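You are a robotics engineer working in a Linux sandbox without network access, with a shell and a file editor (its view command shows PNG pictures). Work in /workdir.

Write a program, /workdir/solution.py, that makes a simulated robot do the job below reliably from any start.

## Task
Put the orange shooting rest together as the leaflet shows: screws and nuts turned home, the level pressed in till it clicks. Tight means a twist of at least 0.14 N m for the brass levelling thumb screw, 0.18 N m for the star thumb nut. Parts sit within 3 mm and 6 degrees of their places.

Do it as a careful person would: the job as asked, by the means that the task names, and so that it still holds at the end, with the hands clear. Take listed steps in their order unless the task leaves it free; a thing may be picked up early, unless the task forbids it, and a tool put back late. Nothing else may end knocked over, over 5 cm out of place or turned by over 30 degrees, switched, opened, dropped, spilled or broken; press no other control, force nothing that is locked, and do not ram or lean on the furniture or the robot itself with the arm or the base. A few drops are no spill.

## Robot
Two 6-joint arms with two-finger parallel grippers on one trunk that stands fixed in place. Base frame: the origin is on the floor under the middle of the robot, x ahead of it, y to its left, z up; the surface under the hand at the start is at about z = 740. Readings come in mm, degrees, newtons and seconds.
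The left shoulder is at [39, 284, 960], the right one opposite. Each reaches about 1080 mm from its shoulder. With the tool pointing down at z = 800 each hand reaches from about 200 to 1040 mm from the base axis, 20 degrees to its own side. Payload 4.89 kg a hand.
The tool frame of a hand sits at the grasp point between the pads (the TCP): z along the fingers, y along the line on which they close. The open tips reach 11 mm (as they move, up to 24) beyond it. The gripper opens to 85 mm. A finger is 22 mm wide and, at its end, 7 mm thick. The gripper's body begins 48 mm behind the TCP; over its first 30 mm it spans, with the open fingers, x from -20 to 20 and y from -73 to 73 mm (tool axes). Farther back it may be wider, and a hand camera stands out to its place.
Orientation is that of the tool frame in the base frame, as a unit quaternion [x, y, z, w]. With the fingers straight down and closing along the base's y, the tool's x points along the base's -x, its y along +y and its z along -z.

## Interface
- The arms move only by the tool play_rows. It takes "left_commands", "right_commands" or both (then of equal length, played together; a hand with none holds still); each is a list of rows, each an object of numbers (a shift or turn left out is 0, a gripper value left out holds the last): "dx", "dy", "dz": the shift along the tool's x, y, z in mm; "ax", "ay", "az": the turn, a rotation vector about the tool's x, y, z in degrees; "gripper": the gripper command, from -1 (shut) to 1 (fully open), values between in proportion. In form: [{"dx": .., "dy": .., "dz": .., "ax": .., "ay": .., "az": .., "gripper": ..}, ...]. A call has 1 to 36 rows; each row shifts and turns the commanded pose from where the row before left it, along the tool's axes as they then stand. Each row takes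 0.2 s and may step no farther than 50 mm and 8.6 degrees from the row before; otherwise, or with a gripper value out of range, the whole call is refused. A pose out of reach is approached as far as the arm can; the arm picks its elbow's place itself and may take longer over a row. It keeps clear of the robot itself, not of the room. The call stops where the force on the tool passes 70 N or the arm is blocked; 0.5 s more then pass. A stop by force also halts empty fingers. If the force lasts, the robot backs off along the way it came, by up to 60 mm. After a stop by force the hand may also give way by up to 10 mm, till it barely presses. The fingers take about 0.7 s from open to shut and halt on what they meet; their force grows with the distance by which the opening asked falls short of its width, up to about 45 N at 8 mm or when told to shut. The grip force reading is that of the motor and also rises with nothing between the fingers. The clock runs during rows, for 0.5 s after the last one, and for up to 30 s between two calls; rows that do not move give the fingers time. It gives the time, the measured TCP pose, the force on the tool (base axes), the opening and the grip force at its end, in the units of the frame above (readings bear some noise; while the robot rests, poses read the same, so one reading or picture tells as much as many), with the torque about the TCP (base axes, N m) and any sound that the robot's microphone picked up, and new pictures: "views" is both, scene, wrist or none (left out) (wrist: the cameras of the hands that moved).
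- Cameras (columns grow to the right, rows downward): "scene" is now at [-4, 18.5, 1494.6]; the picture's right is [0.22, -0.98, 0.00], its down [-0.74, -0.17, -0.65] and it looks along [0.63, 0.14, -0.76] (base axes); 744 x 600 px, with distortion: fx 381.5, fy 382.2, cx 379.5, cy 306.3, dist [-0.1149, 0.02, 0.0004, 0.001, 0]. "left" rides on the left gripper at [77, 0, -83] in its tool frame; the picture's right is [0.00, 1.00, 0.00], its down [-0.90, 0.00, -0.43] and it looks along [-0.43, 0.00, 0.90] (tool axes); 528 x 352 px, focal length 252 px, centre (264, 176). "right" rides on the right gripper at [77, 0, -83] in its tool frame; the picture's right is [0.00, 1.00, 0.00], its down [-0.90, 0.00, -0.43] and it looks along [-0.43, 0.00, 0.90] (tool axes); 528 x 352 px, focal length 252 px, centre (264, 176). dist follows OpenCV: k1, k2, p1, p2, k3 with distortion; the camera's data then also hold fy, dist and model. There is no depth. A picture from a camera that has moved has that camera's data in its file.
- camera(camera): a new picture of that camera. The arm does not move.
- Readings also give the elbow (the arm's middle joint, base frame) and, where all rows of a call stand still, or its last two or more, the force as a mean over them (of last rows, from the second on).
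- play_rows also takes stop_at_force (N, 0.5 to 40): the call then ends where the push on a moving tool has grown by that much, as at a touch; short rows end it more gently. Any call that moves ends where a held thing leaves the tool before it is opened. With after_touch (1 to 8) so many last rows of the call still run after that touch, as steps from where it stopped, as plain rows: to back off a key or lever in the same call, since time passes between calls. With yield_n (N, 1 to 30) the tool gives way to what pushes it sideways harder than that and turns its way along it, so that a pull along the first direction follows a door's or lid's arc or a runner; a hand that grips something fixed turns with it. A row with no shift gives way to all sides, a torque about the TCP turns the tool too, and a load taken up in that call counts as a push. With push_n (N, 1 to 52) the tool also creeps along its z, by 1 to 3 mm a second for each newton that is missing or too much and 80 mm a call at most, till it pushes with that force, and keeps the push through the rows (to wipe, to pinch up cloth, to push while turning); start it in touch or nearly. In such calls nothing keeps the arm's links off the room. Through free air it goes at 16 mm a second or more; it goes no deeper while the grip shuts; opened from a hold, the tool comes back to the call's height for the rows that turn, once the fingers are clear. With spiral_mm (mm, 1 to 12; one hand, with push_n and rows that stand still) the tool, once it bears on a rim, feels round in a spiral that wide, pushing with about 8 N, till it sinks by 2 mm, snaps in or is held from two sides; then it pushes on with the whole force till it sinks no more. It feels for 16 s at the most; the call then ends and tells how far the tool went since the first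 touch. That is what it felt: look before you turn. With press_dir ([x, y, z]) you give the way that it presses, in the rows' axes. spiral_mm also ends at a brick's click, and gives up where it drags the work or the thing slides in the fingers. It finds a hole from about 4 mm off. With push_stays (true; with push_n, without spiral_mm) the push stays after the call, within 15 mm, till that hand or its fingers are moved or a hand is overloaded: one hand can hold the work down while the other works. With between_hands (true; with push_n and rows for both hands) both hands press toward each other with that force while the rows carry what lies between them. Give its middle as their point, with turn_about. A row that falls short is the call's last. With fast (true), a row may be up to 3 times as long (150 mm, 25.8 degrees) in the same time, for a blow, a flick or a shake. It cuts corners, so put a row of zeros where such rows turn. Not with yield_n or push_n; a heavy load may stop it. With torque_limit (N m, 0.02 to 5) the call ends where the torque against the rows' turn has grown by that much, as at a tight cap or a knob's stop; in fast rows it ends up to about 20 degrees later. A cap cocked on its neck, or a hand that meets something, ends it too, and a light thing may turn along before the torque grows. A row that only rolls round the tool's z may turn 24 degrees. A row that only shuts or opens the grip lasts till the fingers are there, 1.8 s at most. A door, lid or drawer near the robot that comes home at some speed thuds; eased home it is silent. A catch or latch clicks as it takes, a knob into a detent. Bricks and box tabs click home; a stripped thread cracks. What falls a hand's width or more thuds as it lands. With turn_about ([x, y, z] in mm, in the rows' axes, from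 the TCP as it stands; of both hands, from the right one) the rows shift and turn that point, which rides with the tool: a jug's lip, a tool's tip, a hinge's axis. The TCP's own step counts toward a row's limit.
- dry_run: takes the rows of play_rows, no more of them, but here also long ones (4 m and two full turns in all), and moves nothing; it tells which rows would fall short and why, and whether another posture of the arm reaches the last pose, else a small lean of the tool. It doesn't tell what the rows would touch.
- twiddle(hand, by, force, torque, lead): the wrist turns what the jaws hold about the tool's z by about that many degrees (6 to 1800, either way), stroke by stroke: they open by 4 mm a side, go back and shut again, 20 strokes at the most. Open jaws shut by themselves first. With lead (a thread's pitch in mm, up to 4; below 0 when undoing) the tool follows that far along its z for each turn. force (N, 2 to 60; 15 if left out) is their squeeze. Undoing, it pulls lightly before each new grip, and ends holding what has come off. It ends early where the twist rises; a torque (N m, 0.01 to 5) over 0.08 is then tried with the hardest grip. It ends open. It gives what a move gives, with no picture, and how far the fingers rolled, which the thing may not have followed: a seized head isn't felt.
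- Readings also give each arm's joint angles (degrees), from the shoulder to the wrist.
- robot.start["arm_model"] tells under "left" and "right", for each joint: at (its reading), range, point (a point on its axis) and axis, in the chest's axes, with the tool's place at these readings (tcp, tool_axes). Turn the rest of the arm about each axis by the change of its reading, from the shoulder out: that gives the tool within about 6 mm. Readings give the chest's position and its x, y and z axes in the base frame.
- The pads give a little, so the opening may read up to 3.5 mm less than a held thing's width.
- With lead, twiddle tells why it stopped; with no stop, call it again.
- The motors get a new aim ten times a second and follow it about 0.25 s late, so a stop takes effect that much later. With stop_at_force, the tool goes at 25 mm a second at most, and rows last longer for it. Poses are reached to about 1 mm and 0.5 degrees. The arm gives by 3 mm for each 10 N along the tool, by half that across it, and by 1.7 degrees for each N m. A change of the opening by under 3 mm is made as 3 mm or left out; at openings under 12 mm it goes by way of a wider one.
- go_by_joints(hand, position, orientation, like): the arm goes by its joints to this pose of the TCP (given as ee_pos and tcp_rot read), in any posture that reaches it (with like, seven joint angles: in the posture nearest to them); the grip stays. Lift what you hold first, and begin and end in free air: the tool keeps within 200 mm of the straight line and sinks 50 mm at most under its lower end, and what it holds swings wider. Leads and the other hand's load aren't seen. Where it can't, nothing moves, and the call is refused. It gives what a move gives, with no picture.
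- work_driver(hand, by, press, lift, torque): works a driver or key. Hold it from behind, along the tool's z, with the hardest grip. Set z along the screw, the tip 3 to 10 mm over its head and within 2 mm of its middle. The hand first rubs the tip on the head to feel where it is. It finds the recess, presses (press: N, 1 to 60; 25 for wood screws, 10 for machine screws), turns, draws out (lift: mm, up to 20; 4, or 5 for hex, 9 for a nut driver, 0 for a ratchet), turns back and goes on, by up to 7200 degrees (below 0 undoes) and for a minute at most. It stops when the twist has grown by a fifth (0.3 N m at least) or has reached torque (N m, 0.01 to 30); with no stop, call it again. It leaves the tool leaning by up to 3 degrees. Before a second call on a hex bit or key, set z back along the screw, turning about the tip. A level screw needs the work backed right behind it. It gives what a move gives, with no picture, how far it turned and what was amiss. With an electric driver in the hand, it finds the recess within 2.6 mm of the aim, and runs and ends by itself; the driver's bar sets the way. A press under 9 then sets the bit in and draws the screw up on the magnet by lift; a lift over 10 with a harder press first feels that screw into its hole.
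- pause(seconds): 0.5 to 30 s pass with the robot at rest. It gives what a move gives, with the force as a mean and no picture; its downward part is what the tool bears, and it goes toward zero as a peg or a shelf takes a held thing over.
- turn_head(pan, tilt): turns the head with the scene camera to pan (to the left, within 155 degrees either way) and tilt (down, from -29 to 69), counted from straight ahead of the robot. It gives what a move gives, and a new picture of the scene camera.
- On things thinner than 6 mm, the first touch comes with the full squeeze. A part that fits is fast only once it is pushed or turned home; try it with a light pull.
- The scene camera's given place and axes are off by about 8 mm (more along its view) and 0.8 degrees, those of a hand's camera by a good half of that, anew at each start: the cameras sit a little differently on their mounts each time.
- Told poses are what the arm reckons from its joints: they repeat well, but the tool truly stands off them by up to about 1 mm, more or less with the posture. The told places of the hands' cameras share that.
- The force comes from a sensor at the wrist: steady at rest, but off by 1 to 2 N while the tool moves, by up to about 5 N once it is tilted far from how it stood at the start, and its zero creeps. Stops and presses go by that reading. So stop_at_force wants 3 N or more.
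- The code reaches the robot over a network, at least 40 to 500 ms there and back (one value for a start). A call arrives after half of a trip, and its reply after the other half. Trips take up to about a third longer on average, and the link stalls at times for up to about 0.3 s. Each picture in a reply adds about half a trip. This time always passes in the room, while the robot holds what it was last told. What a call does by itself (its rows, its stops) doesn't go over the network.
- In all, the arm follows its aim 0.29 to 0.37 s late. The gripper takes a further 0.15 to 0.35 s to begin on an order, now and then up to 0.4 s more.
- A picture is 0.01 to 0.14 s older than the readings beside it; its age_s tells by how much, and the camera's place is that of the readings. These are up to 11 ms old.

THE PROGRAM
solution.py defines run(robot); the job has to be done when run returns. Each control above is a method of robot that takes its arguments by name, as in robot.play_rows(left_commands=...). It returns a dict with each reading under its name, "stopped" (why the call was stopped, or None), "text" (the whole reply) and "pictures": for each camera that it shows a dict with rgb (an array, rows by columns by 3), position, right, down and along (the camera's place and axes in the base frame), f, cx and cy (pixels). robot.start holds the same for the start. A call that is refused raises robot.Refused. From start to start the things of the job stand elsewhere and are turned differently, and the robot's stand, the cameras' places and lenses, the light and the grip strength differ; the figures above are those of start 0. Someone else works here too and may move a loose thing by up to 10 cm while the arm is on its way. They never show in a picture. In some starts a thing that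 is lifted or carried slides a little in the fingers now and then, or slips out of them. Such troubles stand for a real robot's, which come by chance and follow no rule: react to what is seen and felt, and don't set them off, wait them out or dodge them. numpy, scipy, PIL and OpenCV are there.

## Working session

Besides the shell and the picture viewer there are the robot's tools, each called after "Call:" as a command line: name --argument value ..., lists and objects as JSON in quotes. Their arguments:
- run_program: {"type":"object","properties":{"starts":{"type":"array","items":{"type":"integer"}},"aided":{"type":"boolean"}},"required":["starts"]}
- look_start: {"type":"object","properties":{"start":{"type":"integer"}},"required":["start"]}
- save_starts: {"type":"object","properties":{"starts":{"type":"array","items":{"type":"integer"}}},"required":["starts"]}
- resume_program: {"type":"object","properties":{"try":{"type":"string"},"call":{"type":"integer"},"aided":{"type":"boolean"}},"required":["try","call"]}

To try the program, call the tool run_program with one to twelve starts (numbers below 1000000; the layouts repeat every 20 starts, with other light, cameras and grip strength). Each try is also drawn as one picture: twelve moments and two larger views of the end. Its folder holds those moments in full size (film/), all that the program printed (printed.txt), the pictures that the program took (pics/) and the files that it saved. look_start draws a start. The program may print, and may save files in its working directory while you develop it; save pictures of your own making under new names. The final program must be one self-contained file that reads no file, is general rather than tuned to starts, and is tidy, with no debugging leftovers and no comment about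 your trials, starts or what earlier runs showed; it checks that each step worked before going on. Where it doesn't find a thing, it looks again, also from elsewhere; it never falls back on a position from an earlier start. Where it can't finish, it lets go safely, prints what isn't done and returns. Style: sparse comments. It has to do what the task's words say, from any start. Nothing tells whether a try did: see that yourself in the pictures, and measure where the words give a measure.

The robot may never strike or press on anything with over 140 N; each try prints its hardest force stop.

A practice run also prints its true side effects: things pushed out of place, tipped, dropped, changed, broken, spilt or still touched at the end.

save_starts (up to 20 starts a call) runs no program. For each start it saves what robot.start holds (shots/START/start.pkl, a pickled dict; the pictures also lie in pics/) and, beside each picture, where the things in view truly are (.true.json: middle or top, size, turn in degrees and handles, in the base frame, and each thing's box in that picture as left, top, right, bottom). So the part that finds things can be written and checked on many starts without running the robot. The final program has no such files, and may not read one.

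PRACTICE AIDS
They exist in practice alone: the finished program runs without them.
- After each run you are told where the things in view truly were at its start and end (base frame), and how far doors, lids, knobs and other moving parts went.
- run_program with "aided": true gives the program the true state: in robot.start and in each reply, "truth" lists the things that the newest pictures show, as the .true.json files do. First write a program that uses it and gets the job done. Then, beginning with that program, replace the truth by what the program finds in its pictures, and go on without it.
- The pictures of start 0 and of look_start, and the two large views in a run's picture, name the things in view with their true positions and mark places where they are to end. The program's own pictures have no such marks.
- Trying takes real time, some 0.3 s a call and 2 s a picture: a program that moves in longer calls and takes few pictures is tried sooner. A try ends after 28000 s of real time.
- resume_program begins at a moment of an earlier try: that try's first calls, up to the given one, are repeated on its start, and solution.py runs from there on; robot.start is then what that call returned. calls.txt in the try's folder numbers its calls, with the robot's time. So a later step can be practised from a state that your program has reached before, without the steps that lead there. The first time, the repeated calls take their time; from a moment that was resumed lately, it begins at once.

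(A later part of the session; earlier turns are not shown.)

```bash
cd /workdir && sed -n 520,1040p solution.py
```

```text
        """Sets the pose; whatever sits on the part goes along."""
        if pose is not None:
            pose = rigid(pose)
            if len(self.kind.symmetry) == 24:
                across = np.cross(Z, pose[:3, 2]) if abs(pose[2, 2]) < 0.99 else Y
                pose = pose @ turn(Z, np.degrees(np.arctan2(-across @ pose[:3, 0], across @ pose[:3, 1])))
        for rider in self.riders:
            rider.put(pose @ inv(self.pose) @ rider.pose)
        self.pose, self.views = pose, []
        self.solids = [] if pose is None else moved(self.kind.shape.solids, pose)

    @property
    def centre(self):
        return apply(self.pose, self.kind.shape.centre)

    @property
    def load(self):
        return [part for rider in self.riders for part in (rider, *rider.load)]


class World:
    """Where the bench and the parts are believed to be."""

    def __init__(self):
        names = 'screw screw screw level ring wheel column cradle jaw jaw washer washer nut nut bag pin'
        self.base, self.holders = Part('base', True), Part('holders', True)
        self.parts = [self.base, self.holders] + [Part(name) for name in names.split()]
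        self.bench, self.fixed, self.unseen = None, [], []

    def set_bench(self, pose):
        self.bench, self.fixed = pose, moved([TOP, BOARD, MAT] + POSTS + SURROUNDINGS + [LEAFLET], pose)
        self.base.put(pose)
        self.holders.put(pose)

    def named(self, name):
        return [part for part in self.parts if part.name == name]

    def solids(self, without=()):
        return self.fixed + self.unseen + [s for p in self.parts if p not in without for s in p.solids]

    def floor(self, points):
        """The height of the board or table under each point."""
        local = apply(inv(self.bench), points)
        on_board = (local[..., :2] > BOARD.least[:2]).all(-1) & (local[..., :2] < BOARD.most[:2]).all(-1)
        return self.bench[2, 3] + np.where(on_board, 0, TABLE)

    def lowered(self, kind, pose):
        """The pose taken straight down onto the board or table."""
        centre = apply(pose, kind.shape.centre)
        return kind.resting(pose, (*centre[:2], self.floor(centre)))

    def settled(self, kind, pose):
        """The pose made to lie flat where a toppled part nearly does, since shadows and glints tilt a fit."""
        ups = [(rest @ spin)[2, :3] for rest in kind.rests[1:] for spin in kind.symmetry]
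        if ups and np.ptp(self.floor(apply(pose, kind.shape.corners))) < 1:
            up = min(ups, key=lambda u: angle(u, pose[2, :3]))
            middle = shift(*kind.shape.centre)
            flat = self.lowered(kind, pose @ middle @ swing(up, pose[2, :3]) @ inv(middle))
            distance, turned = kind.misfit(pose, flat)
            if distance < 4 and turned < 9:
                return flat
        return pose


# ---------------------------------------------------------------- pictures

# Mean and spread of log red/green, log blue/green and log brightness, counted from the board's grey.
GREY = ((0, 0, 0.02), (0.02, 0.02, 0.14))
TONES = {
    'board': [GREY, ((0, 0, -0.35), (0.025, 0.03, 0.22))],
    'wood': [((0.24, -0.35, -0.15), (0.03, 0.05, 0.2)), ((0.25, -0.36, -0.55), (0.04, 0.06, 0.3))],
    'orange': [((0.77, -0.54, -0.88), (0.1, 0.17, 0.35))],
    'brass': [((0.3, -1.0, -0.5), (0.1, 0.25, 0.4)), ((0.15, -0.65, 0.3), (0.1, 0.25, 0.3))],
    'steel': [((0, 0.02, -0.3), (0.025, 0.03, 0.4)), ((0.1, -0.12, -0.7), (0.08, 0.13, 0.35)), GREY],
    'black': [((0, 0.02, -1.2), (0.03, 0.04, 0.3)), ((0.2, -0.3, -1.6), (0.13, 0.25, 0.45))],
    'leather': [((0.4, -0.4, -0.89), (0.05, 0.09, 0.28))],
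    'white': [((0.02, -0.04, 0.1), (0.02, 0.03, 0.22)), GREY],
    'green': [((-0.18, -1.2, 0.2), (0.05, 0.4, 0.22))],
    'red': [((1.03, -0.07, -1.07), (0.15, 0.07, 0.22))],
    'hole': [((0.08, -0.06, -1.1), (0.1, 0.12, 0.6))],
    None: [((0.15, -0.2, -0.3), (0.2, 0.3, 0.6))],
}
AREA = 0.12
# What gives a part away from afar: its tones, their height over the table, and the weight of stray edges.
SIGNS = {'ring': (['brass'], [3], 0), 'wheel': (['black', 'steel'], [8], 1), 'pin': (['red'], [9], 0),
         'washer': (['white'], [3], 0.5), 'cradle': (['black'], [20, 38], 0), 'bag': (['leather'], [35], 0),
         'column': (['black'], [22, 54], 0.3), 'screw': (['brass'], [15, 45], 0), 'nut': (['black'], [12, 27], 0),
         'level': (['green', 'black'], [14], 0), 'jaw': (['steel'], [8], 1.5)}
LOOK_ALIKES = [('cradle', turn(Z, 180)), ('column', shift(z=106.7) @ turn(Y, 180))]


def pose_of(picture):
    return rigid(np.transpose([picture[key] for key in ('right', 'down', 'along', 'position')]))


def sample(image, uv):
    uv = uv.astype(np.float32)
    return cv2.remap(image, uv[..., 0], uv[..., 1], cv2.INTER_LINEAR, borderMode=cv2.BORDER_REPLICATE)


class View:
    """A picture from a hand camera, and what the known things lead one to expect in it."""

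    def __init__(self, picture, arm):
        self.arm, self.tool, self.gap, self.told = arm, arm.pose, arm.gap, pose_of(picture)
        self.focal, self.middle = picture['f'], np.array([picture['cx'], picture['cy']])
        self.image = cv2.GaussianBlur(np.sqrt(picture['rgb'].astype(np.float32) / 255 + 0.01), (0, 0), 0.7)
        self.size = np.array(self.image.shape[1::-1])
        self.likelihoods = {}
        self.place()

    def place(self):
        self.pose = shift(*self.arm.bias) @ self.told @ self.arm.mount
        self.eye, self.back = self.pose[:3, 3], inv(self.pose)

    def afresh(self):
        """Forgets what was worked out with an earlier calibration."""
        self.__dict__.pop('colour', None)
        self.likelihoods = {}
        return self

    def project(self, points):
        local = apply(self.back, points)
        depth = np.maximum(local[..., 2], 1)
        return local[..., :2] / depth[..., None] * self.focal + self.middle, depth

    def render(self, solids):
        """The depth and the number of the nearest solid at each pixel."""
        u, v = ((np.arange(0.5, n, 2, dtype=np.float32) - c) / self.focal for n, c in zip(self.size, self.middle))
        depth, index = np.full((len(v), len(u)), 3000, np.float32), np.full((len(v), len(u)), -1, np.int16)
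        for i, s in enumerate(solids):
            uv, z = self.project(s.corners)
            least, most = (uv.min(0), uv.max(0) + 2) if z.min() > 1 else ((0, 0), self.size)
            (u0, v0), (u1, v1) = np.clip([least, most], 0, self.size).astype(int) // 2
            if z.max() > 1 and u0 < u1 and v0 < v1:
                n = (s.normals @ self.pose[:3, :3]).astype(np.float32)[..., None, None]
                rate = n[:, 0] * u[u0:u1] + (n[:, 1] * v[v0:v1, None] + n[:, 2] + 1e-7)
                room = (s.offsets - s.normals @ self.eye).astype(np.float32)
                if room.min() < 0:
                    near = rate / np.where(abs(room) < 1e-3, 1e-3, room)[:, None, None]
                    enter = near[room < 0].min(0)
                    hit = (enter > near[room >= 0].max(0)) & (enter * depth[v0:v1, u0:u1] > 1)
                    depth[v0:v1, u0:u1][hit], index[v0:v1, u0:u1][hit] = 1 / enter[hit], i
        return [a.repeat(2, 0).repeat(2, 1) for a in (depth, index)]

    def expect(self, solids, margin=3):
        """Takes the solids as the background against which a thing is looked for."""
        self.place()
        fingers, body = hand_model(round(self.gap))
        hand = cv2.erode(self.render(moved(fingers + body[:-3], self.tool))[0], np.ones((2 * margin + 1,) * 2))
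        depth, index = self.render(solids)
        self.depth = np.minimum(depth, hand)
        self.depth[:3], self.depth[-3:], self.depth[:, :3], self.depth[:, -3:] = 0, 0, 0, 0
        self.behind = np.array([s.tone for s in solids] + ['black', None], object)
        self.index = np.where(hand < depth, len(solids), index).astype(np.int16)
        self.maps = {}
        return self

    def colour(self):
        """Log red/green, log blue/green and log brightness, counted from the board's grey."""
        logs = 2 * np.log(self.image) - self.arm.grey
        return np.dstack([logs[..., 0] - logs[..., 1], logs[..., 2] - logs[..., 1], logs[..., 1]]).astype(np.float32)

    def grain(self):
        """The strength of edges, times the cosine and sine of twice their direction."""
        dx, dy = (cv2.Sobel(self.image, -1, k, 1 - k, scale=0.125) for k in (1, 0))
        xx, xy, yy = (np.sum(a * b, -1) for a, b in ((dx, dx), (dx, dy), (dy, dy)))
        return np.dstack([xx - yy, 2 * xy]) / (xx + yy + 0.02 ** 2)[..., None]

    def likelihood(self, tone):
        if tone not in self.likelihoods:
            total = 0.03
            for mean, spread in np.float32(TONES[tone]):
                scaled = cv2.transform(self.colour, np.c_[np.eye(3), -mean] / spread[:, None])
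                d = cv2.transform(scaled ** 2, np.ones((1, 3)))
                total = total + cv2.pow(1 + d / 6, -4.5) / np.float32(14 * spread.prod() * len(TONES[tone]))
            self.likelihoods[tone] = total.astype(np.float16)
        return self.likelihoods[tone].astype(np.float32)

    def evidence(self, tone):
        """For each pixel, from -1 to 1: how much more it looks like this tone than like the background."""
        if not self.maps:
            areas = {t: cv2.dilate(np.uint8(self.behind == t)[self.index], np.ones((4, 4))) for t in set(self.behind)}
            self.maps[None] = np.max([self.likelihood(t) * area for t, area in areas.items()], 0)
        if tone not in self.maps:
            evidence = np.tanh(np.log(self.likelihood(tone) / self.maps[None]) / 3)
            self.maps[tone] = np.minimum(evidence, np.float32(np.where(self.behind == None, 0.25, 1))[self.index])
        return self.maps[tone]

    def sees(self, points):
        uv, depth = self.project(points)
        u, v = np.moveaxis(np.clip(uv + 0.5, 0, self.size - 1).astype(int), -1, 0)
        return (depth > 20) & (depth < self.depth[v, u] + 4)

    def outline(self, shape, pose):
        """The edge samples in sight: point, pixel, normal, length in pixels and whether on the silhouette."""
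        eye = apply(inv(pose), self.eye)
        rows = shape.edges_from(eye)
        points = apply(pose, rows[:, :3])
        uv = self.project(points)[0]
        along = (self.project(apply(pose, rows[:, :3] + 0.1 * rows[:, 3:6]))[0] - uv) * 10
        ray = eye - rows[:, :3]
        rim = np.sum(ray * rows[:, 6:9], 1) * np.sum(ray * rows[:, 9:12], 1) < 0
        return points, uv, unit(along)[:, ::-1] * (-1, 1), norm(along) * rows[:, 12], rim

    def match(self, uv, normal, reach):
        """The offset and strength of the best edge within reach along each normal."""
        steps = np.arange(-reach - 1, reach + 1.01, 0.5)
        line = uv[:, None] + normal[:, None] * steps[:, None]
        side = normal[:, None, ::-1] * (-1, 1)
        left, right = sample(self.image, line - side), sample(self.image, line + side)
        profile = (left + right + sample(self.image, line)) / 3
        slope = norm(profile[:, 2:] - profile[:, :-2])
        a, b, c = slope[:, :-2], slope[:, 1:-1], slope[:, 2:]
        strength = b ** 2 / (b ** 2 + 0.022 ** 2 + 0.5 * norm(left - right)[:, 2:-2] ** 2) * ((b > a) & (b >= c))
        best = np.argmax(strength * b ** 0.25 * np.exp(-1.45 * (steps[2:-2] / reach) ** 2), 1)
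        a, b, c, strength = (k[np.arange(len(uv)), best] for k in (a, b, c, strength))
        return steps[2:-2][best] + 0.25 * (a - c) / np.minimum(a - 2 * b + c, -1e-6) * (strength > 0), strength

    def residuals(self, shape, pose, reach):
        """For each edge sample: its point, the pixels it moves per mm, its offset and its weight."""
        points, uv, normal, length, _ = self.outline(shape, pose)
        seen = self.sees(points)
        if not seen.any():
            return np.zeros((0, 3)), np.zeros((0, 3)), np.zeros(0), np.zeros(0)
        points, uv, normal, length = points[seen], uv[seen], normal[seen], length[seen]
        offset, strength = self.match(uv, normal, reach)
        depth = (points - self.eye) @ self.pose[:3, 2]
        rate = np.c_[normal * self.focal, -np.sum(normal * (uv - self.middle), 1)] / depth[:, None]
        return points, rate @ self.pose[:3, :3].T, offset, strength * np.minimum(length / 4, 1)

    def surface(self, shape, pose):
        """The surface samples that face the camera: point, pixel, area in pixels and tone."""
        rows, tones = shape.skin
        eye = apply(inv(pose), self.eye)
        facing = np.sum(unit(eye - rows[:, :3]) * rows[:, 3:6], 1)
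        keep = np.nonzero((facing > 0.15) & (tones != None))[0]
        keep = keep[~shape.hides(rows[keep, :3], eye)]
        points = apply(pose, rows[keep, :3])
        uv, depth = self.project(points)
        return points, uv, rows[keep, 6] * facing[keep] * (self.focal / depth) ** 2, tones[keep]

    def support(self, shape, pose):
        """The evidence for the shape at this pose, and the most that there could be in sight."""
        points, uv, normal, length, rim = self.outline(shape, pose)
        length = length * self.sees(points)
        if length.sum() < 5:
            return 0.0, 0.0
        offset, strength = self.match(uv, normal, 2)
        doubt = np.where(rim, 0.35, 0.2) * shape.contrast
        found, most = length @ (strength * np.exp(-offset ** 2 / 2) - doubt), length @ (1 - doubt)
        points, uv, area, tones = self.surface(shape, pose)
        area = area * self.sees(points) * AREA * norm(apply(pose, shape.centre) - self.eye) / self.focal
        for tone in set(tones):
            evidence = sample(self.evidence(tone), uv[None, tones == tone])[0]
            found, most = found + area[tones == tone] @ evidence, most + area[tones == tone] @ abs(evidence)
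        mask = np.zeros(self.depth.shape, np.uint8)
        for solid in shape.solids:
            cv2.fillConvexPoly(mask, cv2.convexHull(np.int32(self.project(apply(pose, solid.corners))[0] + 0.5)), 1)
        around = cv2.dilate(mask, np.ones((11, 11))) > cv2.dilate(mask, np.ones((5, 5)))
        spill = np.max([self.evidence(t)[around] for t in set(tones)] + [np.zeros(around.sum())], 0) ** 2
        return found - 0.3 * spill.sum(), most


def twist_rows(points, rate, frame):
    """How each edge sample moves when its body is shifted along, and turned about, the frame's axes."""
    return np.c_[rate @ frame[:3, :3], np.radians(np.cross(points - frame[:3, 3], rate)) @ frame[:3, :3]]


def stepped(frame, x):
    return frame @ shift(*x[:3]) @ turn(x[3:6])


def solve(rows, offset, weight, reach, spread, drift):
    """A robust least-squares step, with a prior that pulls back what has drifted."""
    step, prior = np.zeros(len(spread)), 0.5 / np.asarray(spread, float) ** 2
    for _ in range(6):
        w = weight / (1 + ((offset - rows @ step) / (0.3 * reach)) ** 2)
        step = np.linalg.solve(rows.T @ (rows * w[:, None]) + np.diag(prior), rows.T @ (w * offset) - prior * drift)
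    return step


def refine(shape, pose, views, spread=(5, 5, 5, 8, 8, 8), frame=None, reaches=(5, 4, 3, 2, 2), riders=()):
    """Fits the shape's edges to the pictures; `spread` is how freely it may shift and turn in the frame."""
    frame = shift(*apply(pose, shape.centre)) if frame is None else frame
    local, x = inv(frame) @ pose, np.zeros(6)
    bodies = [(shape, np.eye(4))] + [(part.kind.shape, inv(pose) @ part.pose) for part in riders]
    for reach in reaches:
        samples = [view.residuals(body, pose @ T, reach) for view in views for body, T in bodies]
        points, rate, offset, weight = map(np.concatenate, zip(*samples))
        x += solve(twist_rows(points, rate, placed(frame, apply(frame, x[:3]))), offset, weight, reach, spread, x)
        pose = stepped(frame, x) @ local
    return pose


def calibrate(arms, views, bench):
    """Fits the cameras' mounts, the arms' offsets and the bench's pose to pictures from many sides."""
    spread = [20, 20, 5, 0.01, 0.01, 3] + [3, 3, 5, 0.5, 0.5, 0.5, 0.3, 0.3, 0.3] * 2
    x = np.zeros(len(spread))
    for reach in (14, 12, 10, 7, 5, 4, 3, 2, 2, 2):
        blocks = []
        for view, shape in itertools.product(views, (TRIPOD, HOLDERS)):
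            view.place()
            points, rate, offset, weight = view.residuals(shape, stepped(bench, x), reach)
            own = np.c_[-twist_rows(points, rate, view.pose), -rate]
            rows = np.hstack([twist_rows(points, rate, stepped(bench, x))] + [own * (arm is view.arm) for arm in arms])
            blocks.append((rows, offset, weight * 60 / (60 + weight.sum())))
        x += solve(*map(np.concatenate, zip(*blocks)), reach, spread, x)
        for arm, own in zip(arms, x[6:].reshape(2, 9)):
            arm.mount, arm.bias = stepped(np.eye(4), own), own[6:].copy()
    return stepped(bench, x)


def support(shape, pose, views):
    found, most = np.sum([v.support(shape, pose) for v in views], 0)
    return found, found / max(most, 60)


def sweep(shape, poses, offsets, views, cell):
    """The rough evidence for the shape at each pose, shifted by each offset."""
    centre = apply(poses[0], shape.centre)
    scores = np.zeros((len(poses), len(offsets)), np.float32)
    for view in views:
        middle, depth = view.project(centre)
        pixels = cell * view.focal / depth
        moves = np.rint((view.project(centre + offsets)[0] - middle) / pixels).astype(int)
        reach = abs(moves).max()
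        if depth < 60 or reach > 80:
            continue
        half = int(1.6 * shape.radius / cell) + reach + 3
        grid = middle + pixels * np.moveaxis(np.mgrid[-half:half + 1, -half:half + 1], 0, -1)[..., ::-1]
        free = (view.depth > depth - 0.6 * shape.radius).astype(np.float32)
        tones = list(set(shape.skin[1]) - {None})
        layers = [view.grain[..., 0], view.grain[..., 1], 1] + [view.evidence(t) for t in tones]
        layers = [sample(cv2.GaussianBlur(free * a, (0, 0), 0.6 * pixels), grid) for a in layers]
        windows = sliding_window_view(np.array(layers), (2 * reach + 1,) * 2, (1, 2))
        for i, pose in enumerate(poses):
            _, edge_uv, n, length, rim = view.outline(shape, pose)
            _, uv, area, tone = view.surface(shape, pose)
            length = length * np.where(rim, 1, 0.6) * max(1, pixels / 2)
            weights = np.r_[length * (n[:, 0] ** 2 - n[:, 1] ** 2), length * 2 * n[:, 0] * n[:, 1], -0.1 * length,
                            area * AREA * depth / view.focal]
            layer = np.r_[np.repeat([0, 1, 2], len(n)), [3 + tones.index(t) for t in tone]].astype(int)
            at = np.rint((np.vstack([edge_uv] * 3 + [uv]) - middle) / pixels).astype(int) + half - reach
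            u, v = np.clip(at, 0, windows.shape[1] - 1).T
            plane = np.tensordot(weights.astype(np.float32), windows[layer, v, u], 1)
            scores[i] += plane[moves[:, 1] + reach, moves[:, 0] + reach]
    return scores


def best_fit(shape, poses, views, **options):
    """Refines each pose; gives the best one, its evidence and its quality."""
    fitted = [refine(shape, pose, views, **options) for pose in poses]
    return max(((pose, *support(shape, pose, views)) for pose in fitted), key=lambda fit: fit[1])


def leaders(poses, offsets, scores, count):
    return [shift(*offsets[scores[i].argmax()]) @ poses[i] for i in np.argsort(-scores.max(1))[:count]]


@functools.cache
def attitudes(kind, wobbling):
    """The ways in which a part may lie, spaced closely enough for a sweep."""
    step = 15 if kind.shape.radius < 60 else 10
    tilts = [np.eye(4)]
    for tilt in range(14, kind.wobble + 7, 14) if wobbling else ():
        tilts += [turn((np.cos(a), np.sin(a), 0), tilt) for a in np.radians(range(0, 360, 60 if tilt < 20 else 45))]
    found = np.zeros((0, 4, 4))
    for rest in kind.rests:
        for tilt, yaw in itertools.product(tilts if rest is kind.rests[0] else tilts[:1], range(-60, 300, step)):
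            T = turn(Z, yaw) @ tilt @ rest
            likeness = np.einsum('aij,bij->ab', found, T @ kind.symmetry).max(initial=0)
            if likeness < 2 + 2 * np.cos(np.radians(0.6 * step)):
                found = np.concatenate([found, [T]])
    return found


def recognise(kind, views, centre, span, world, thorough=True):
    """Looks for a part that lies in any way near a point."""
    shape = kind.rough
    cell = max(2.0, shape.radius / 16, min(norm(v.eye - centre) for v in views) / 140)
    poses = np.array([shift(*centre) @ T @ shift(*-shape.centre) for T in attitudes(kind, thorough)])
    steps = np.arange(-round(span / cell), round(span / cell) + 1) * cell
    low = world.bench[2, 3] + TABLE - centre[2]
    heights = np.arange(max(low + 1, -45), max(low + shape.radius + 32, 14), cell)
    offsets = np.array(list(itertools.product(steps, steps, heights)))
    scores = sweep(shape, poses, offsets, views, cell)
    corners = carried(poses, shape.corners[::1 + len(shape.corners) // 60])
    floor = np.array([(corners[..., 2] - world.floor(corners + (x, y, 0))).min(1) for x in steps for y in steps])
    hover = (floor.T[:, :, None] + heights).reshape(len(poses), -1)
    scores -= abs(scores).max() * (np.clip(-hover / cell - 1.5, 0, 8) * 0.1 + np.clip(hover / cell - 1.5, 0, 3) * 0.03)
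    pose = best_fit(kind.shape, leaders(poses, offsets, scores, 6), views)[0]
    middle = shift(*apply(pose, shape.centre))
    nudges = [np.eye(4)] + [turn(axis, a) for axis in (X, Y, Z) for a in (-7, 7) if thorough]
    poses = np.array([middle @ T @ inv(middle) @ pose for T in nudges])
    offsets = np.array(list(itertools.product((-cell, 0, cell), repeat=3)))
    starts = [pose] + [pose @ T for name, T in LOOK_ALIKES if name == kind.name]
    return best_fit(kind.shape, starts + leaders(poses, offsets, sweep(shape, poses, offsets, views, cell), 3), views)


def candidates(kind, views, world, count, near=None):
    """The likeliest places on the table for a part of this kind."""
    step, (tones, heights, edges) = 4, SIGNS[kind.name]
    grid = apply(world.bench, np.moveaxis(np.mgrid[-436:200:step, -490:700:step, :len(heights)], 0, -1))
    grid[..., 2] = world.floor(grid) + heights
    total, weight = 0, 0.2
    for view in views:
        plain = np.uint8([t in ('board', 'wood') for t in view.behind])[view.index]
        unbroken = cv2.morphologyEx(view.index, cv2.MORPH_GRADIENT, np.ones((3, 3))) == 0
        plain = cv2.erode(plain * unbroken, np.ones((3, 3)))
        novel = np.max([view.evidence(t) for t in tones], 0).clip(0) + edges * plain * norm(view.grain) ** 2
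        uv, depth = view.project(grid)
        seen = view.sees(grid) * (300 / np.maximum(depth, 200)) ** 2
        total = total + seen * np.sqrt(0.05 + sample(novel, uv.reshape(len(uv), -1, 2)).reshape(seen.shape))
        weight = weight + seen
    heat = ndimage.gaussian_filter((total / weight) ** 2, np.array([1, 1, 0]) * min(kind.shape.radius / 3.5, 20) / step)
    peaks = (heat == ndimage.maximum_filter(heat, 5)) & (True if near is None else norm((grid - near)[..., :2]) < 170)
    return grid[peaks][np.argsort(-heat[peaks])[:count]]


def showing(views, point, count):
    """The views that show a point best, from different sides."""
    around = point + 12 * np.array([Z, X + Z, Z - X, Y + Z, Z - Y])
    worth = {v: v.sees(around).mean() ** 2 / norm(v.eye - point) for v in views}
    chosen = []
    for _ in range(count):
        apart = {v: min([angle(v.eye - point, c.eye - point) for c in chosen] + [30]) for v in views}
        best = max(views, key=lambda v: worth[v] * apart[v])
        if worth[best] * apart[best] > 0.005:
            chosen.append(best)
    return chosen


def spot_tripod(picture):
    """The rough pose of the bench in a scene picture, and how well its orange tripod matches."""
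    step, top = 4, 752
    grid = np.mgrid[300:1200:step, -600:600:step, top + 25:top + 26].transpose(1, 2, 3, 0)[:, :, 0]
    local = apply(inv(pose_of(picture)), grid)
    lens = np.array([[picture['f'], 0, picture['cx']], [0, picture.get('fy', picture['f']), picture['cy']], [0, 0, 1]])
    distortion = np.array(picture.get('dist', [0.0] * 5))
    uv = cv2.projectPoints(local.reshape(-1, 3), np.zeros(3), np.zeros(3), lens, distortion)[0]
    logs = np.log(cv2.GaussianBlur(picture['rgb'].astype(np.float32), (0, 0), 0.8) + 8)
    red = logs[..., 0] - logs[..., 1]
    orange = sample(np.clip((red - np.median(red) - 0.3) / 0.2, 0, 1), uv.reshape(*grid.shape[:2], 2))
    plan, found = np.mgrid[-160:161:step, -160:161:step, 18:19].reshape(3, -1).T, []
    for yaw in range(-60, 60, 3):
        pattern = np.float32(TRIPOD.distance(apply(turn(Z, -yaw), plan)) < 2).reshape(81, 81)
        match = cv2.filter2D(orange, -1, (pattern * 1.3 - 0.3) / pattern.sum())
        found.append((placed(turn(Z, yaw), (*grid.reshape(-1, 3)[match.argmax(), :2], top)), match.max()))
    return max(found, key=lambda f: f[1])


# ---------------------------------------------------------------- the arms

class Trouble(Exception):
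    """A step didn't work out and has to be tried again."""


class Lost(Trouble):
    """A search of the whole table didn't turn up a part."""


class NoGrip(Trouble):
    """A part lies where the fingers can't take it."""


class Arm:
    """One arm with its gripper and camera."""

    UPPER, FORE, OFFSET, WRIST, TOOL = 425.0, 392.0, 134.0, 100.0, 242.0
    LOW, HIGH = np.array([-100, -60, 16, -10, 22, -171]), np.array([100, 100, 146, 215, 158, 171])
    DETOURS = ((None, 0), (0, 0), (40, 0), (90, 0), (150, 0), (40, 70), (90, 70), (150, 70), (150, 150), (220, 150))

    def __init__(self, robot, name, world):
        self.robot, self.name, self.world = robot, name, world
        self.side = 1 if name == 'left' else -1
        self.base = np.add(robot.start['chest position'], robot.start['arm_model'][name]['point'][0])
        self.mount, self.bias, self.offset, self.grey = np.eye(4), np.zeros(3), np.zeros(3), np.zeros(3)
        self.held, self.hold, self.grip, self.sounds = None, None, None, []
        self.note(robot.start)
        self.aim = self.pose
        self.home = self.forward(np.array([[-55, -8, 108, 100, 90, -30]]))[0][0]
        self.body = [rod(215, 700, 1450, None, *self.base[:2] * (1, -1)), rod(130, 0, 1600, None),
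                     rod(150, self.home[2, 3] - 30, 1500, None, *self.home[:2, 3] * (1, -1))]
        self.failures = []

    def note(self, reply):
        self.reply = reply
        self.pose = shift(*self.offset + reply[self.name + '_ee_pos'])
        self.pose[:3, :3] = Rotation.from_quat(reply[self.name + '_tcp_rot']).as_matrix()
        self.gap = reply[self.name + '_finger_gap']
        self.force = np.array(reply[self.name + '_wrist_force'])
        self.torque = np.array(reply[self.name + '_wrist_torque'])
        self.sounds += re.findall('heard: (.*)', reply['text'])
        self.joints = np.delete(reply[self.name + '_joint angles'], 2)
        return reply

    def call(self, control, **arguments):
        try:
            return getattr(self.robot, control)(**arguments)
        except self.robot.Refused as refusal:
            raise Trouble('the robot refused %s: %s' % (control, refusal)) from None

    def forward(self, joints):
        """Tool poses, and points along the links, for rows of joint angles."""
        q = np.radians(joints).T[..., None]
        heading, pitch, lean = -self.side * q[0], q[1] + q[2] - q[3], self.side * (q[4] - np.pi / 2)
        u, v = np.cos(heading) * X + np.sin(heading) * Y, np.cos(heading) * Y - np.sin(heading) * X
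        elbow = self.base + self.UPPER * (np.sin(q[1]) * u + np.cos(q[1]) * Z)
        end = elbow + self.FORE * (np.sin(q[1] + q[2]) * u + np.cos(q[1] + q[2]) * Z)
        bend = end - self.side * self.OFFSET * v
        out = np.cos(pitch) * u - np.sin(pitch) * Z
        wrist = bend + self.WRIST * out
        z = np.sin(lean) * v - np.cos(lean) * np.cross(out, v)
        x = -np.cos(q[5]) * out + self.side * np.sin(q[5]) * np.cross(z, out)
        poses = np.tile(np.eye(4), (len(joints), 1, 1))
        poses[:, :3] = np.stack([x, np.cross(z, x), z, wrist + self.TOOL * z], -1)
        links = [elbow + k * (end - elbow) for k in (0, 0.25, 0.5, 0.75, 1)] + [(end + bend) / 2, bend, wrist]
        return poses, np.stack(links, 1)
```

```bash
cd /workdir && sed -n 1040,1560p solution.py
```

```text
        return poses, np.stack(links, 1)

    def inverse(self, poses):
        """Joint angles in the elbow-up posture, and by how many degrees they keep within their ranges."""
        x, z = poses[:, :3, 0], poses[:, :3, 2]
        wrist = poses[:, :3, 3] - self.TOOL * z - self.base
        heading = np.arctan2(wrist[:, 1], wrist[:, 0]) + self.side * np.arcsin(
            self.OFFSET / np.maximum(norm(wrist[:, :2]), self.OFFSET))
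        u = np.cos(heading)[:, None] * X + np.sin(heading)[:, None] * Y
        v = np.cross(Z, u)
        out = unit(np.cross(z, v))
        bend = wrist - self.WRIST * out
        r, h = np.sum(bend * u, 1), bend[:, 2]
        cosine = (r * r + h * h - self.UPPER ** 2 - self.FORE ** 2) / (2 * self.UPPER * self.FORE)
        elbow = np.arccos(np.clip(cosine, -1, 1))
        shoulder = np.arctan2(r, h) - np.arctan2(self.FORE * np.sin(elbow), self.UPPER + self.FORE * np.cos(elbow))
        pitch = np.arctan2(-out[:, 2], np.sum(out * u, 1))
        lean = np.arcsin(np.clip(np.sum(z * v, 1), -1, 1))
        roll = np.arctan2(self.side * np.sum(x * np.cross(z, out), 1), -np.sum(x * out, 1))
        joints = np.degrees(np.stack([-self.side * heading, shoulder, elbow, shoulder + elbow - pitch,
                                      np.pi / 2 + self.side * lean, roll], 1))
        return joints, np.minimum(joints - self.LOW, self.HIGH - joints).min(1)

    def room(self, poses, gap, solids, within=12.0, load=None):
        """The least clearance of hand, links and load at each pose."""
        (points, needs), solids = hand_points(round(gap)), solids + self.body
        if load is not None:
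            points, needs = np.vstack([points, load]), np.r_[needs, np.zeros(len(load))]
        room = (clearance(carried(poses, points), solids, within + 4) - needs).min(1)
        links = self.forward(self.inverse(poses)[0])[1]
        return np.minimum(np.minimum(room, clearance(links, solids, within + 68).min(1) - 68), within)

    def route(self, goal):
        """Poses that lead to the goal clear of all that is known, or None."""
        solids, load = self.world.solids([self.held]), None
        if self.held:
            load = apply(self.hold, self.held.kind.points)
        ends = np.array([self.pose, goal])
        allowed = np.minimum(self.room(ends, self.gap, solids, 15, load) - 1, 14)
        if allowed[1] < -1.5:
            return None
        top = max(self.pose[2, 3], goal[2, 3])
        best, widest = None, -np.inf
        for rise, back in self.DETOURS:
            stops = list(ends)
            if rise is not None:
                stops[1:1] = [shift(*unit(self.base[:2] - T[:2, 3]) * back, top + rise - T[2, 3]) @ T for T in ends]
            path = self.through(np.array(stops))
            if path is not None:
                away = norm(path[:, None, :3, 3] - ends[:, :3, 3])
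                room = self.room(path, self.gap, solids, 15, load)
                spare = (room - np.minimum((allowed + 0.15 * away).min(1), 14)).min()
                if spare >= 0:
                    return path
                if spare > widest and room.min() >= min(allowed.min(), 6):
                    best, widest = path, spare
        return best

    def through(self, stops):
        """Closely spaced poses along straight lines in joint space."""
        joints, margin = self.inverse(stops)
        if (margin[1:] < 0).any():
            return None
        path = []
        for i in range(len(stops) - 1):
            line = self.forward(np.linspace(joints[i], joints[i + 1], 12))[0]
            length = norm(np.diff(line[:, :3, 3], axis=0)).max() * 11
            turned = max(norm(rotvec(inv(a) @ b)) for a, b in zip(line, line[1:])) * 11
            count = int(np.ceil(max(length / 20, turned / 4)))
            if count:
                path += [*self.forward(np.linspace(joints[i], joints[i + 1], count + 1))[0][1:-1], stops[i + 1]]
        return np.array(path or [stops[-1]])

    def rows(self, poses):
        rows = []
        for a, b in zip([self.aim] + list(poses), poses):
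            step = inv(a) @ b
            rows.append(dict(zip(('dx', 'dy', 'dz', 'ax', 'ay', 'az'), map(float, (*step[:3, 3], *rotvec(step))))))
        return rows

    def play(self, rows, **options):
        """Plays rows and keeps track of the commanded pose that the next ones count from."""
        self.note(self.call('play_rows', **{self.name + '_commands': rows}, **options))
        for row in rows:
            step = [row.get(k, 0) for k in ('dx', 'dy', 'dz', 'ax', 'ay', 'az')]
            self.aim = self.aim @ shift(*step[:3]) @ turn(step[3:])
        lag = inv(self.aim) @ self.pose
        trust = 1 if self.reply['stopped'] or 'push_n' in options or norm(lag[:3, 3]) > 15 else 0.3
        self.aim = self.aim @ shift(*lag[:3, 3] * trust) @ turn(rotvec(lag) * trust)
        if self.held and (self.gap < min(self.grip.width / 2, 2.5) or 'left the tool' in (self.reply['stopped'] or '')):
            self.lose()
        return self.reply

    def lose(self):
        """Takes note that the held part is gone; it is first looked for right below."""
        part, self.held = self.held, None
        part.put(self.world.lowered(part.kind, self.pose @ self.hold))
        raise Trouble('the %s slipped out of the fingers' % part.name)

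    def travel(self, goal):
        """Goes to a pose through free air."""
        for _ in range(4):
            path = self.route(goal)
            if path is None:
                raise Trouble('no clear way for the %s arm' % self.name)
            path = list(path if self.held else path[::-2][::-1])
            while path and not self.play(self.rows(path[:36]))['stopped']:
                path = path[36:]
            if self.reply['stopped'] or norm(self.force) > 20:
                self.line(shift(*unit(self.force) * 10 + 15 * Z) @ self.pose, 8)
                raise Trouble('the %s arm met something on its way' % self.name)
            if norm(self.pose[:3, 3] - goal[:3, 3]) < 4 and norm(rotvec(inv(self.pose) @ goal)) < 2:
                return
        raise Trouble('the %s arm did not arrive' % self.name)

    def line(self, goal, step=15.0, **options):
        """Goes straight to a pose nearby; tells whether the move was stopped."""
        way, twist = goal[:3, 3] - self.aim[:3, 3], rotvec(inv(self.aim) @ goal)
        count = int(np.clip(np.ceil(max(norm(way) / step, norm(twist) / 5)), 1, 36))
        poses = [shift(*way * k) @ self.aim @ turn(twist * k) for k in np.arange(1, count + 1) / count]
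        return self.play(self.rows(poses), **options)['stopped']

    def settle(self, goal):
        for _ in range(3):
            self.line(goal)
            if norm(self.pose[:3, 3] - goal[:3, 3]) < 0.5:
                break

    def feel(self, way, steps, force=4.0):
        """Goes on along a direction by these steps, until it touches something; tells whether it did."""
        for first in range(0, len(steps), 36):
            poses = [shift(*way * d) @ self.aim for d in np.cumsum(steps[first:first + 36])]
            if self.play(self.rows(poses), stop_at_force=force)['stopped']:
                return True
        return False

    def push(self, force, count=2, way=np.zeros(3), **options):
        """Bears straight down with this force for some rows, which may take it along a way."""
        poses = [shift(*way * k / count) @ self.aim for k in range(1, count + 1)]
        rows = self.rows(poses) if way.any() else [{}] * count
        self.play(rows, push_n=force, press_dir=[float(k) for k in -Z @ self.aim[:3, :3]], **options)

    def twiddle(self, **options):
        self.note(self.call('twiddle', hand=self.name, **options))
        self.aim = self.pose
        return self.reply

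    def look(self):
        """Takes a picture, and brings the told place of the tool into line with that of the camera."""
        picture = self.call('camera', camera=self.name)['pictures'][self.name]
        change = 0.6 * np.clip(self.bias + picture['position'] - (self.pose @ CAMERA)[:3, 3], -1.5, 1.5)
        self.offset, self.pose, self.aim = self.offset + change, shift(*change) @ self.pose, shift(*change) @ self.aim
        return View(picture, self)

    def open(self, gap):
        self.play([{'gripper': float(np.clip(2 * gap / OPEN - 1, -1, 1))}])

    def height_over(self, place):
        """How far the held part is above a place."""
        return (self.pose @ self.hold)[2, 3] - place.pose[2, 3]

    @property
    def busy(self):
        return norm(self.pose[:3, 3] - self.home[:3, 3]) > 10

    def park(self):
        if self.busy:
            self.travel(self.home)

    def viewpoints(self, target, distance, subject=None):
        """Clear tool poses that point the camera at the target, with their pitch, azimuth and blocked share."""
        grid = np.array(list(itertools.product((10, 25, 40, 52), range(-180, 180, 20))), float)
        poses = np.array([shift(*target) @ turn(Z, azimuth) @ turn(Y, -pitch) @ DOWN @ turn(Z, 90) @ shift(z=-distance)
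                          @ turn(X, -5) @ inv(CAMERA) for pitch, azimuth in grid])
        good = self.inverse(poses)[1] > 3
        if good.any():
            room = [self.room(poses[good], gap, self.world.solids(), 16) for gap in (self.gap, OPEN)]
            good[good] = np.min(room, 0) > 15
        others = Shape([s for s in self.world.solids([subject]) if (s.normals @ target > s.offsets).any()])
        marks = target + 10 * np.array([Z, X + Z, Z - X, Y + Z, Z - Y])
        blocked = np.array([others.hides(marks, (T @ CAMERA)[:3, 3]).mean() for T in poses[good]])
        return poses[good], *grid[good].T, blocked

    def view(self, target, distance, pitch, azimuth):
        """Takes a picture of the target from about this side."""
        poses, pitches, azimuths, _ = self.viewpoints(target, distance)
        return self.visit(poses, abs(pitches - pitch) / 10 + abs((azimuths - azimuth + 180) % 360 - 180) / 30)

    def view_anew(self, target, distance, earlier, subject=None):
        """Takes a picture of the target from a side that the earlier views don't cover."""
        for farther in (0, 50, 110):
            poses, pitches, _, blocked = self.viewpoints(target, distance + farther, subject)
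            if len(poses) > 3:
                break
        if not len(poses):
            return None
        eyes = (poses @ CAMERA)[:, :3, 3]
        apart = [angle(eyes - target, v.eye - target) for v in earlier] or [42 - abs(pitches - 25)]
        effort = abs(self.inverse(poses)[0] - self.joints).max(1)
        return self.visit(poses, effort / 12 + 60 * blocked - np.minimum(np.min(apart, 0), 42))

    def visit(self, poses, costs):
        for pose in poses[np.argsort(costs)[:4]]:
            try:
                self.travel(pose)
                if self.gap < OPEN - 5:
                    self.open(OPEN)
                return self.look()
            except Trouble:
                continue
        return None


# ---------------------------------------------------------------- planning the grips

BACK = 45.0
BLOCKED = 25.0


class Place:
    """Where a part can be put, counted from the part it goes on, if any.

    It enters the place `depth` above it and is let go up to `drop` above it.
    A part that has to be turned there must be held along its axis.
    """

    def __init__(self, local, parent=None, depth=0.0, drop=0.0, price=0.0, turned=False):
        self.local, self.parent, self.depth, self.drop = local, parent, depth, drop
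        self.price, self.turned = price, turned

    @property
    def pose(self):
        return self.parent.pose @ self.local if self.parent else self.local


def lift_height(part, pose, world, room):
    """How far the part has to rise from a pose to have this much room all round."""
    solids, points = world.solids([part]), apply(pose, part.kind.points)
    heights = np.arange(0, 130, 4.0)
    clear = clearance(points + heights[:, None, None] * Z, solids, room + 1).min(1) >= room
    return heights[np.argmax(clear)] if clear.any() else 60.0


def ways_in(tools, rise):
    """The poses that the tool passes on its way in and out."""
    return [tools, tools @ shift(z=-18), tools @ shift(z=-BACK), shift(z=rise / 2) @ tools, shift(z=rise) @ tools]


def hand_room(arm, tools, grip, rise, turned, solids):
    passed = ways_in(tools, rise) + [tools @ turn(Z, a) for a in range(20, 360, 20) if turned]
    return np.min([arm.room(tools, grip.width, solids, 6)] + [arm.room(T, grip.opening, solids, 6) for T in passed], 0)


def times_failed(arm, tools):
    """How often the arm has had trouble at about each of these poses."""
    return sum((np.sum(tools[..., :3, :3] * failed[:3, :3], (-2, -1)) > 2.85)
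               & (norm(tools[..., :3, 3] - failed[:3, 3]) < 25) for failed in arm.failures)


def grip_costs(arm, part, place, world, grips):
    """For each grip of the part at this place, its cost and the tool pose that goes with it."""
    pose = shift(z=place.drop) @ place.pose
    rise = lift_height(part, pose, world, 8)
    fast = world.solids([p for p in world.parts if p is part or not p.fast])
    loose = [s for p in world.parts if p is not part and not p.fast for s in p.solids]
    tools = pose @ part.kind.spins[:, None] @ np.array([g.pose for g in grips])
    tilt = angle(tools[..., :3, 2], -Z)
    costs = np.where((tilt < 67) & [g.axial or not place.turned for g in grips],
                     [g.cost for g in grips] + (tilt / 40) ** 2 + 6 * tools[..., 2, 1] ** 2, np.inf)
    costs += max(0, -arm.side * pose[1, 3] - 60) / 60
    costs += 6 * times_failed(arm, tools)
    live = np.isfinite(costs)
    margin = np.min([arm.inverse(poses)[1] for poses in ways_in(tools[live], rise)], 0)
    roll = abs(arm.inverse(tools[live])[0][:, 5])
    costs[live] += np.where(margin > 0, np.maximum(0, 1 - margin / 15) ** 2 * 3 + (roll / 170) ** 2, np.inf)
    best, chosen = np.full(len(grips), np.inf), tools[0].copy()
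    widths = np.array([g.width for g in grips])
    while True:
        spin, least = costs.argmin(0), costs.min(0)
        pending = least < best - 0.3
        if not pending.any():
            return best, chosen
        for width in set(widths[pending]):
            g = np.nonzero(pending & (widths == width))[0]
            trial, grip, cost = tools[spin[g], g], grips[g[0]], least[g]
            cost[arm.room(trial, width, fast, 2) < 0.7] = np.inf
            for solids, needed, price in ((fast, 0.7, np.inf), (loose, 2, BLOCKED)):
                live = np.isfinite(cost)
                if live.any():
                    room = hand_room(arm, trial[live], grip, rise, place.turned, solids)
                    cost[live] += np.where(room < needed, price, np.maximum(0, 4 - room) / 4)
            better = cost < best[g]
            best[g[better]], chosen[g[better]] = cost[better], trial[better]
            costs[spin[g], g] = np.inf


def free_spots(part, world, wishes):
    """Clear places on the table or board, the nearest one to each wish."""
    spots = apply(world.bench, np.mgrid[-380:101:20, -420:421:20, :1].reshape(3, -1).T)
    spots = spots[spots[:, 0] > 420]
    spots[:, 2] = world.floor(spots)
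    ring = level(circle(part.kind.shape.radius + 14, sides=8), 0)
    even = np.ptp(world.floor(spots[:, None] + ring), axis=1) < 1
    things = world.solids([part])[3:]
    room = np.min([clearance(spots + (0, 0, z), things, 200) for z in (5, 18, 30, 50)], 0) - part.kind.shape.radius
    works = apply(world.base.pose, [(*foot, 0) for foot in FEET] + [(0, 0, 0)])
    room = np.minimum(room, norm((spots[:, None] - works)[..., :2]).min(1) - 85 - part.kind.shape.radius)
    cramped = np.where(even, 5 * np.maximum(0, 50 - room) + 100 * np.maximum(0, 12 - room), np.inf)
    return spots[sorted({np.argmin(cramped + norm((spots - wish)[:, :2])) for wish in wishes})]


def headings(kind, attitude, spot, price=0.0, span=360):
    """Places on a spot with the part in this attitude, turned to all sides."""
    return [Place(kind.resting(turn(Z, yaw) @ attitude, spot), price=price) for yaw in range(0, span, 45)]


def stopovers(part, world, toward):
    """Places where the part can be set down for a new grip, or to be out of the way."""
    kind, places = part.kind, []
    others = [s for p in world.parts if p is not part and not p.fast for s in p.solids]
    for *point, depth in STANDS.get(part.name, []):
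        place = Place(shift(*point), world.holders, depth)
        if clearance(apply(shift(z=6) @ place.pose, kind.points), others, 5).min() > 2:
            places.append(place)
    middle = np.array([min(world.bench[0, 3] - 230, 520), 0, 0])
    spots = free_spots(part, world, [part.centre, middle, (middle + toward) / 2])
    for spot, tilt in itertools.product(spots, LAYS.get(part.name, [])):
        span = 360 if tilt else 360 // len(kind.symmetry)
        places += headings(kind, turn(Y, tilt), spot, 4 if tilt else 2, span)
    return places + headings(kind, part.pose, spots[0], 12)


class Reach:
    """How well each arm, with each grip, can get at a part in a place."""

    def __init__(self, arms, part, place, world, grips=None):
        self.arms, self.part, self.place, self.grips = arms, part, place, grips or part.kind.grips
        self.costs, self.tools = map(np.array, zip(*[grip_costs(arm, part, place, world, self.grips) for arm in arms]))

    def hop(self, other):
        return (self.costs + other.costs).min() + other.place.price + 5


class Move:
    """Taking a part in one place and putting it in another, with one grip."""

    def __init__(self, start, end, total=0.0):
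        if not np.isfinite(start.hop(end) + total):
            raise NoGrip('there is no way to grip the %s' % start.part.name)
        a, g = np.unravel_index(np.argmin(start.costs + end.costs), end.costs.shape)
        self.arm, self.part, self.grip, self.place = start.arms[a], start.part, start.grips[g], end.place
        self.take, self.leave, self.total = start.tools[a, g], end.tools[a, g], total


def plan(arms, part, goals, world):
    """The next move toward one of the goals."""
    grips = part.kind.grips
    start = Reach(arms, part, Place(part.pose), world, grips)
    if not np.isfinite(start.costs).any():
        grips = part.kind.cramped_grips
        start = Reach(arms, part, Place(part.pose), world, grips)
    ends = [Reach(arms, part, goal, world, grips) for goal in goals]
    if not any(np.isfinite(end.costs).any() for end in ends):
        raise Trouble('there is no room for the %s where it has to go' % part.name)
    ways, stops = [(start.hop(end), end) for end in ends], []
    if min(way[0] for way in ways) > 14 and np.isfinite(start.costs).any() and len(goals) == 1:
        for place in stopovers(part, world, goals[0].pose[:3, 3]):
            if place.price and min(way[0] for way in ways) < 22:
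                break
            stops.append(Reach(arms, part, place, world, grips))
            ways.append((start.hop(stops[-1]) + stops[-1].hop(ends[0]), stops[-1]))
        ways += [(start.hop(a) + a.hop(b) + b.hop(ends[0]), a) for a, b in itertools.permutations(stops, 2)]
    total, end = min(ways, key=lambda way: way[0])
    if np.isinf(total) and np.isfinite(start.costs).any():
        return plan_tumble(arms, part, world, [g for g, cost in zip(grips, start.costs.min(0)) if np.isfinite(cost)])
    return Move(start, end, total)


def plan_tumble(arms, part, world, grips):
    """A move that sets the part down as nearly upright as one grip allows, for it to tip over from there."""
    start = Reach(arms, part, Place(part.pose), world, grips)
    spot = free_spots(part, world, [part.centre])[0]
    for tilt in range(15, int(angle(part.pose[:3, 2], Z)) - 20, 15):
        places = [place for axis in (X, -X, Y, -Y) for place in headings(part.kind, turn(axis, tilt), spot)]
        end = min((Reach(arms, part, place, world, grips) for place in places), key=start.hop)
        if np.isfinite(start.hop(end)):
            return Move(start, end, 100)
    raise NoGrip('there is no way to stand the %s up' % part.name)


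def fingertip_poses(part, leans):
    """Poses of the shut hand with its tips on the middle of the part's top."""
    points = apply(part.pose, part.kind.points)
    away = norm((points - part.centre)[:, :2])
    top = np.r_[part.centre[:2], points[away < away.min() + 8, 2].max()]
    tools = np.array([turn(Z, yaw) @ turn(Y, lean) @ DOWN @ turn(Z, roll)
                      for lean in leans for yaw in range(0, 360, 15) for roll in range(0, 360 if lean else 1, 90)])
    corners = carried(tools, Shape(hand_model(0)[0]).corners)
    lowest = corners[..., 2:] < corners[..., 2:].min(1, keepdims=True) + 0.1
    tools[:, :3, 3] = top - (corners * lowest).sum(1) / lowest.sum(1)
    return tools


def first_clear(arms, tools, shifts, solids):
    """The first of the poses that an arm can hold, with shut fingers, at each of the shifts; or None."""
    found = []
    for arm in arms:
        good = (np.min([arm.inverse(shift(*s) @ tools)[1] for s in shifts], 0) > 3) & (times_failed(arm, tools) == 0)
        for s in shifts:
            if good.any():
                good[good] = arm.room(shift(*s) @ tools[good], 0, solids, 3) > 1
        found += [(i + norm(arm.base - tools[i, :3, 3]) / 5, arm, tools[i]) for i in np.nonzero(good)[0][:1]]
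    return min(found, key=lambda f: f[0])[1:] if found else None


def plan_drag(arms, part, world):
    """An arm, the pose of its finger tips on the part, and a way along which to drag the part into the open."""
    solids, points = world.solids([part]), apply(shift(z=1.5) @ part.pose, part.kind.points)
    points = points[clearance(points, solids, 1) > 0]
    ways = np.vstack([level(circle(length, sides=24), 0) for length in (25, 60, 100)])
    openness = np.min([clearance(part.centre + ways + z * Z, solids[3:], 80) for z in (3, 30, 60, 100)], 0)
    tools = np.array([shift(*-back * unit(T[:2, 2] + T[:2, 0] / 100)) @ T
                      for T in fingertip_poses(part, (0, 15, 30, 45, 57)) for back in (0, 7)])
    hand, needs = hand_points(0)
    tools = tools[(clearance(carried(shift(z=3) @ tools, hand), part.solids, 6) - needs).min(1) > 0]
    tools = tools[np.any([arm.room(tools, 0, solids, 3) > 1 for arm in arms], 0)]
    possible = []
    for way in ways[np.argsort(norm(ways) / 4 - openness)]:
        steps = np.linspace(0, 1, int(norm(way) / 6))[:, None] * way
        if len(tools) and clearance(points + steps[:, None], solids, 1).min() > -1:
            if choice := first_clear(arms, tools, [way, *steps[::2], 14 * Z, way + 14 * Z], solids):
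                possible.append((*choice, way))
                end = Place(world.lowered(part.kind, shift(*way) @ part.pose))
                if Reach(arms, part, end, world).costs.min() < BLOCKED:
                    return possible[-1]
    if not possible:
        raise Trouble('the %s can be neither gripped nor dragged' % part.name)
    return possible[0]


# ---------------------------------------------------------------- finding things

GLIMPSED, SEEN, LIKELY, SURE = 0.15, 0.27, 0.42, 0.48


class Lookout:
    """Moves the cameras about to find the bench and the parts."""

    def __init__(self, robot, world, arms):
        self.robot, self.world, self.arms = robot, world, arms

    def use(self, arm):
        for other in self.arms:
            if other is not arm:
                other.park()
        return arm

    def spot_bench(self):
        picture = self.robot.start['pictures']['scene']
        for pan, tilt in ((0, 50), (25, 45), (-25, 45), (0, 35), (0, 60)):
            bench, match = spot_tripod(picture)
            if match > 0.55:
                return bench
            picture = self.robot.turn_head(pan=pan, tilt=tilt)['pictures']['scene']
        raise Trouble('the tripod base is nowhere to be seen')

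    def set_grey(self, arm, views):
        solids = self.world.fixed + self.world.base.solids + self.world.holders.solids
        board = [v.image[v.expect(solids).behind[v.index] == 'board'] for v in views]
        arm.grey = 2 * np.log(np.median([np.median(b, 0) for b in board if len(b)], 0))

    def tour(self, arm, stops):
        views = [self.use(arm).view(apply(self.world.bench, target), *side) for target, *side in stops]
        return [v for v in views if v]

    def overview(self, arm, twist=0, everywhere=False):
        """Pictures of this arm's half of the table."""
        stops = [(-200, 110, 0, 0), (-200, 350, 0, 20), (20, 340, 0, -20), (0, 140, 0, -40), (40, 190, 0, 60)]
        stops += [(0, 20, 70, -30), (-330, 130, 0, 0), (-330, 430, 0, 0)] * everywhere
        return self.tour(arm, [((x, y * arm.side, z), 330 - z, 15 + abs(twist) / 4, (azimuth + twist) * arm.side)
                               for x, y, z, azimuth in stops])

    def overviews(self, twist=0):
        return [view for arm in self.arms for view in self.overview(arm, twist, everywhere=True)]

    def set_up(self):
        """Finds the bench, calibrates the cameras on it, and finds the parts."""
        world, hub = self.world, (-15, 0, 35)
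        world.set_bench(self.spot_bench())
        world.unseen = [box(-420, 150, -480, 560, TABLE, 100, None).moved(world.bench)]
        first = self.tour(self.arms[0], [(hub, 300, 25, 0), (hub, 300, 25, -60)])
        if not first:
            raise Trouble('the tripod base is out of reach')
        self.set_grey(self.arms[0], first)
        poses = np.array([world.bench @ turn(Z, yaw) for yaw in (-4, -2, 0, 2, 4)])
        offsets = np.mgrid[-60:61:3, -60:61:3, :1].reshape(3, -1).T
        scores = sweep(TRIPOD, poses, offsets, [v.expect(world.fixed[:3]) for v in first], 3)
        world.set_bench(leaders(poses, offsets, scores, 1)[0])
        close, wide = [], list(first)
        for arm in self.arms:
            sides = ((230, 40, -60), (230, 25, -140), (230, 40, 40), (230, 10, 100), (300, 25, 0))
            close += self.tour(arm, [(hub, distance, pitch, azimuth * arm.side) for distance, pitch, azimuth in sides])
            wide += close[-1:] + self.overview(arm)
        world.set_bench(calibrate(self.arms, [v.expect([], 16) for v in set(close + wide)], world.bench))
        for arm in self.arms:
            self.set_grey(arm, [v for v in close if v.arm is arm])
        world.unseen = []
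        self.survey([v.afresh() for v in wide])

    def review(self):
        """Looks where the base and the loose parts have got to after a mishap."""
        self.find_base()
        self.survey(self.overviews())

    def stayed(self, part, wide):
        """Whether pictures from afar show the part where it is believed to be."""
        if part.pose is None:
            return False
        solids = self.world.solids([part])
        views = showing([view.expect(solids) for view in wide], part.centre, 3)
        return bool(views) and best_fit(part.kind.shape, [part.pose], views, spread=(2, 2, 1, 1, 1, 2))[2] > SEEN
```

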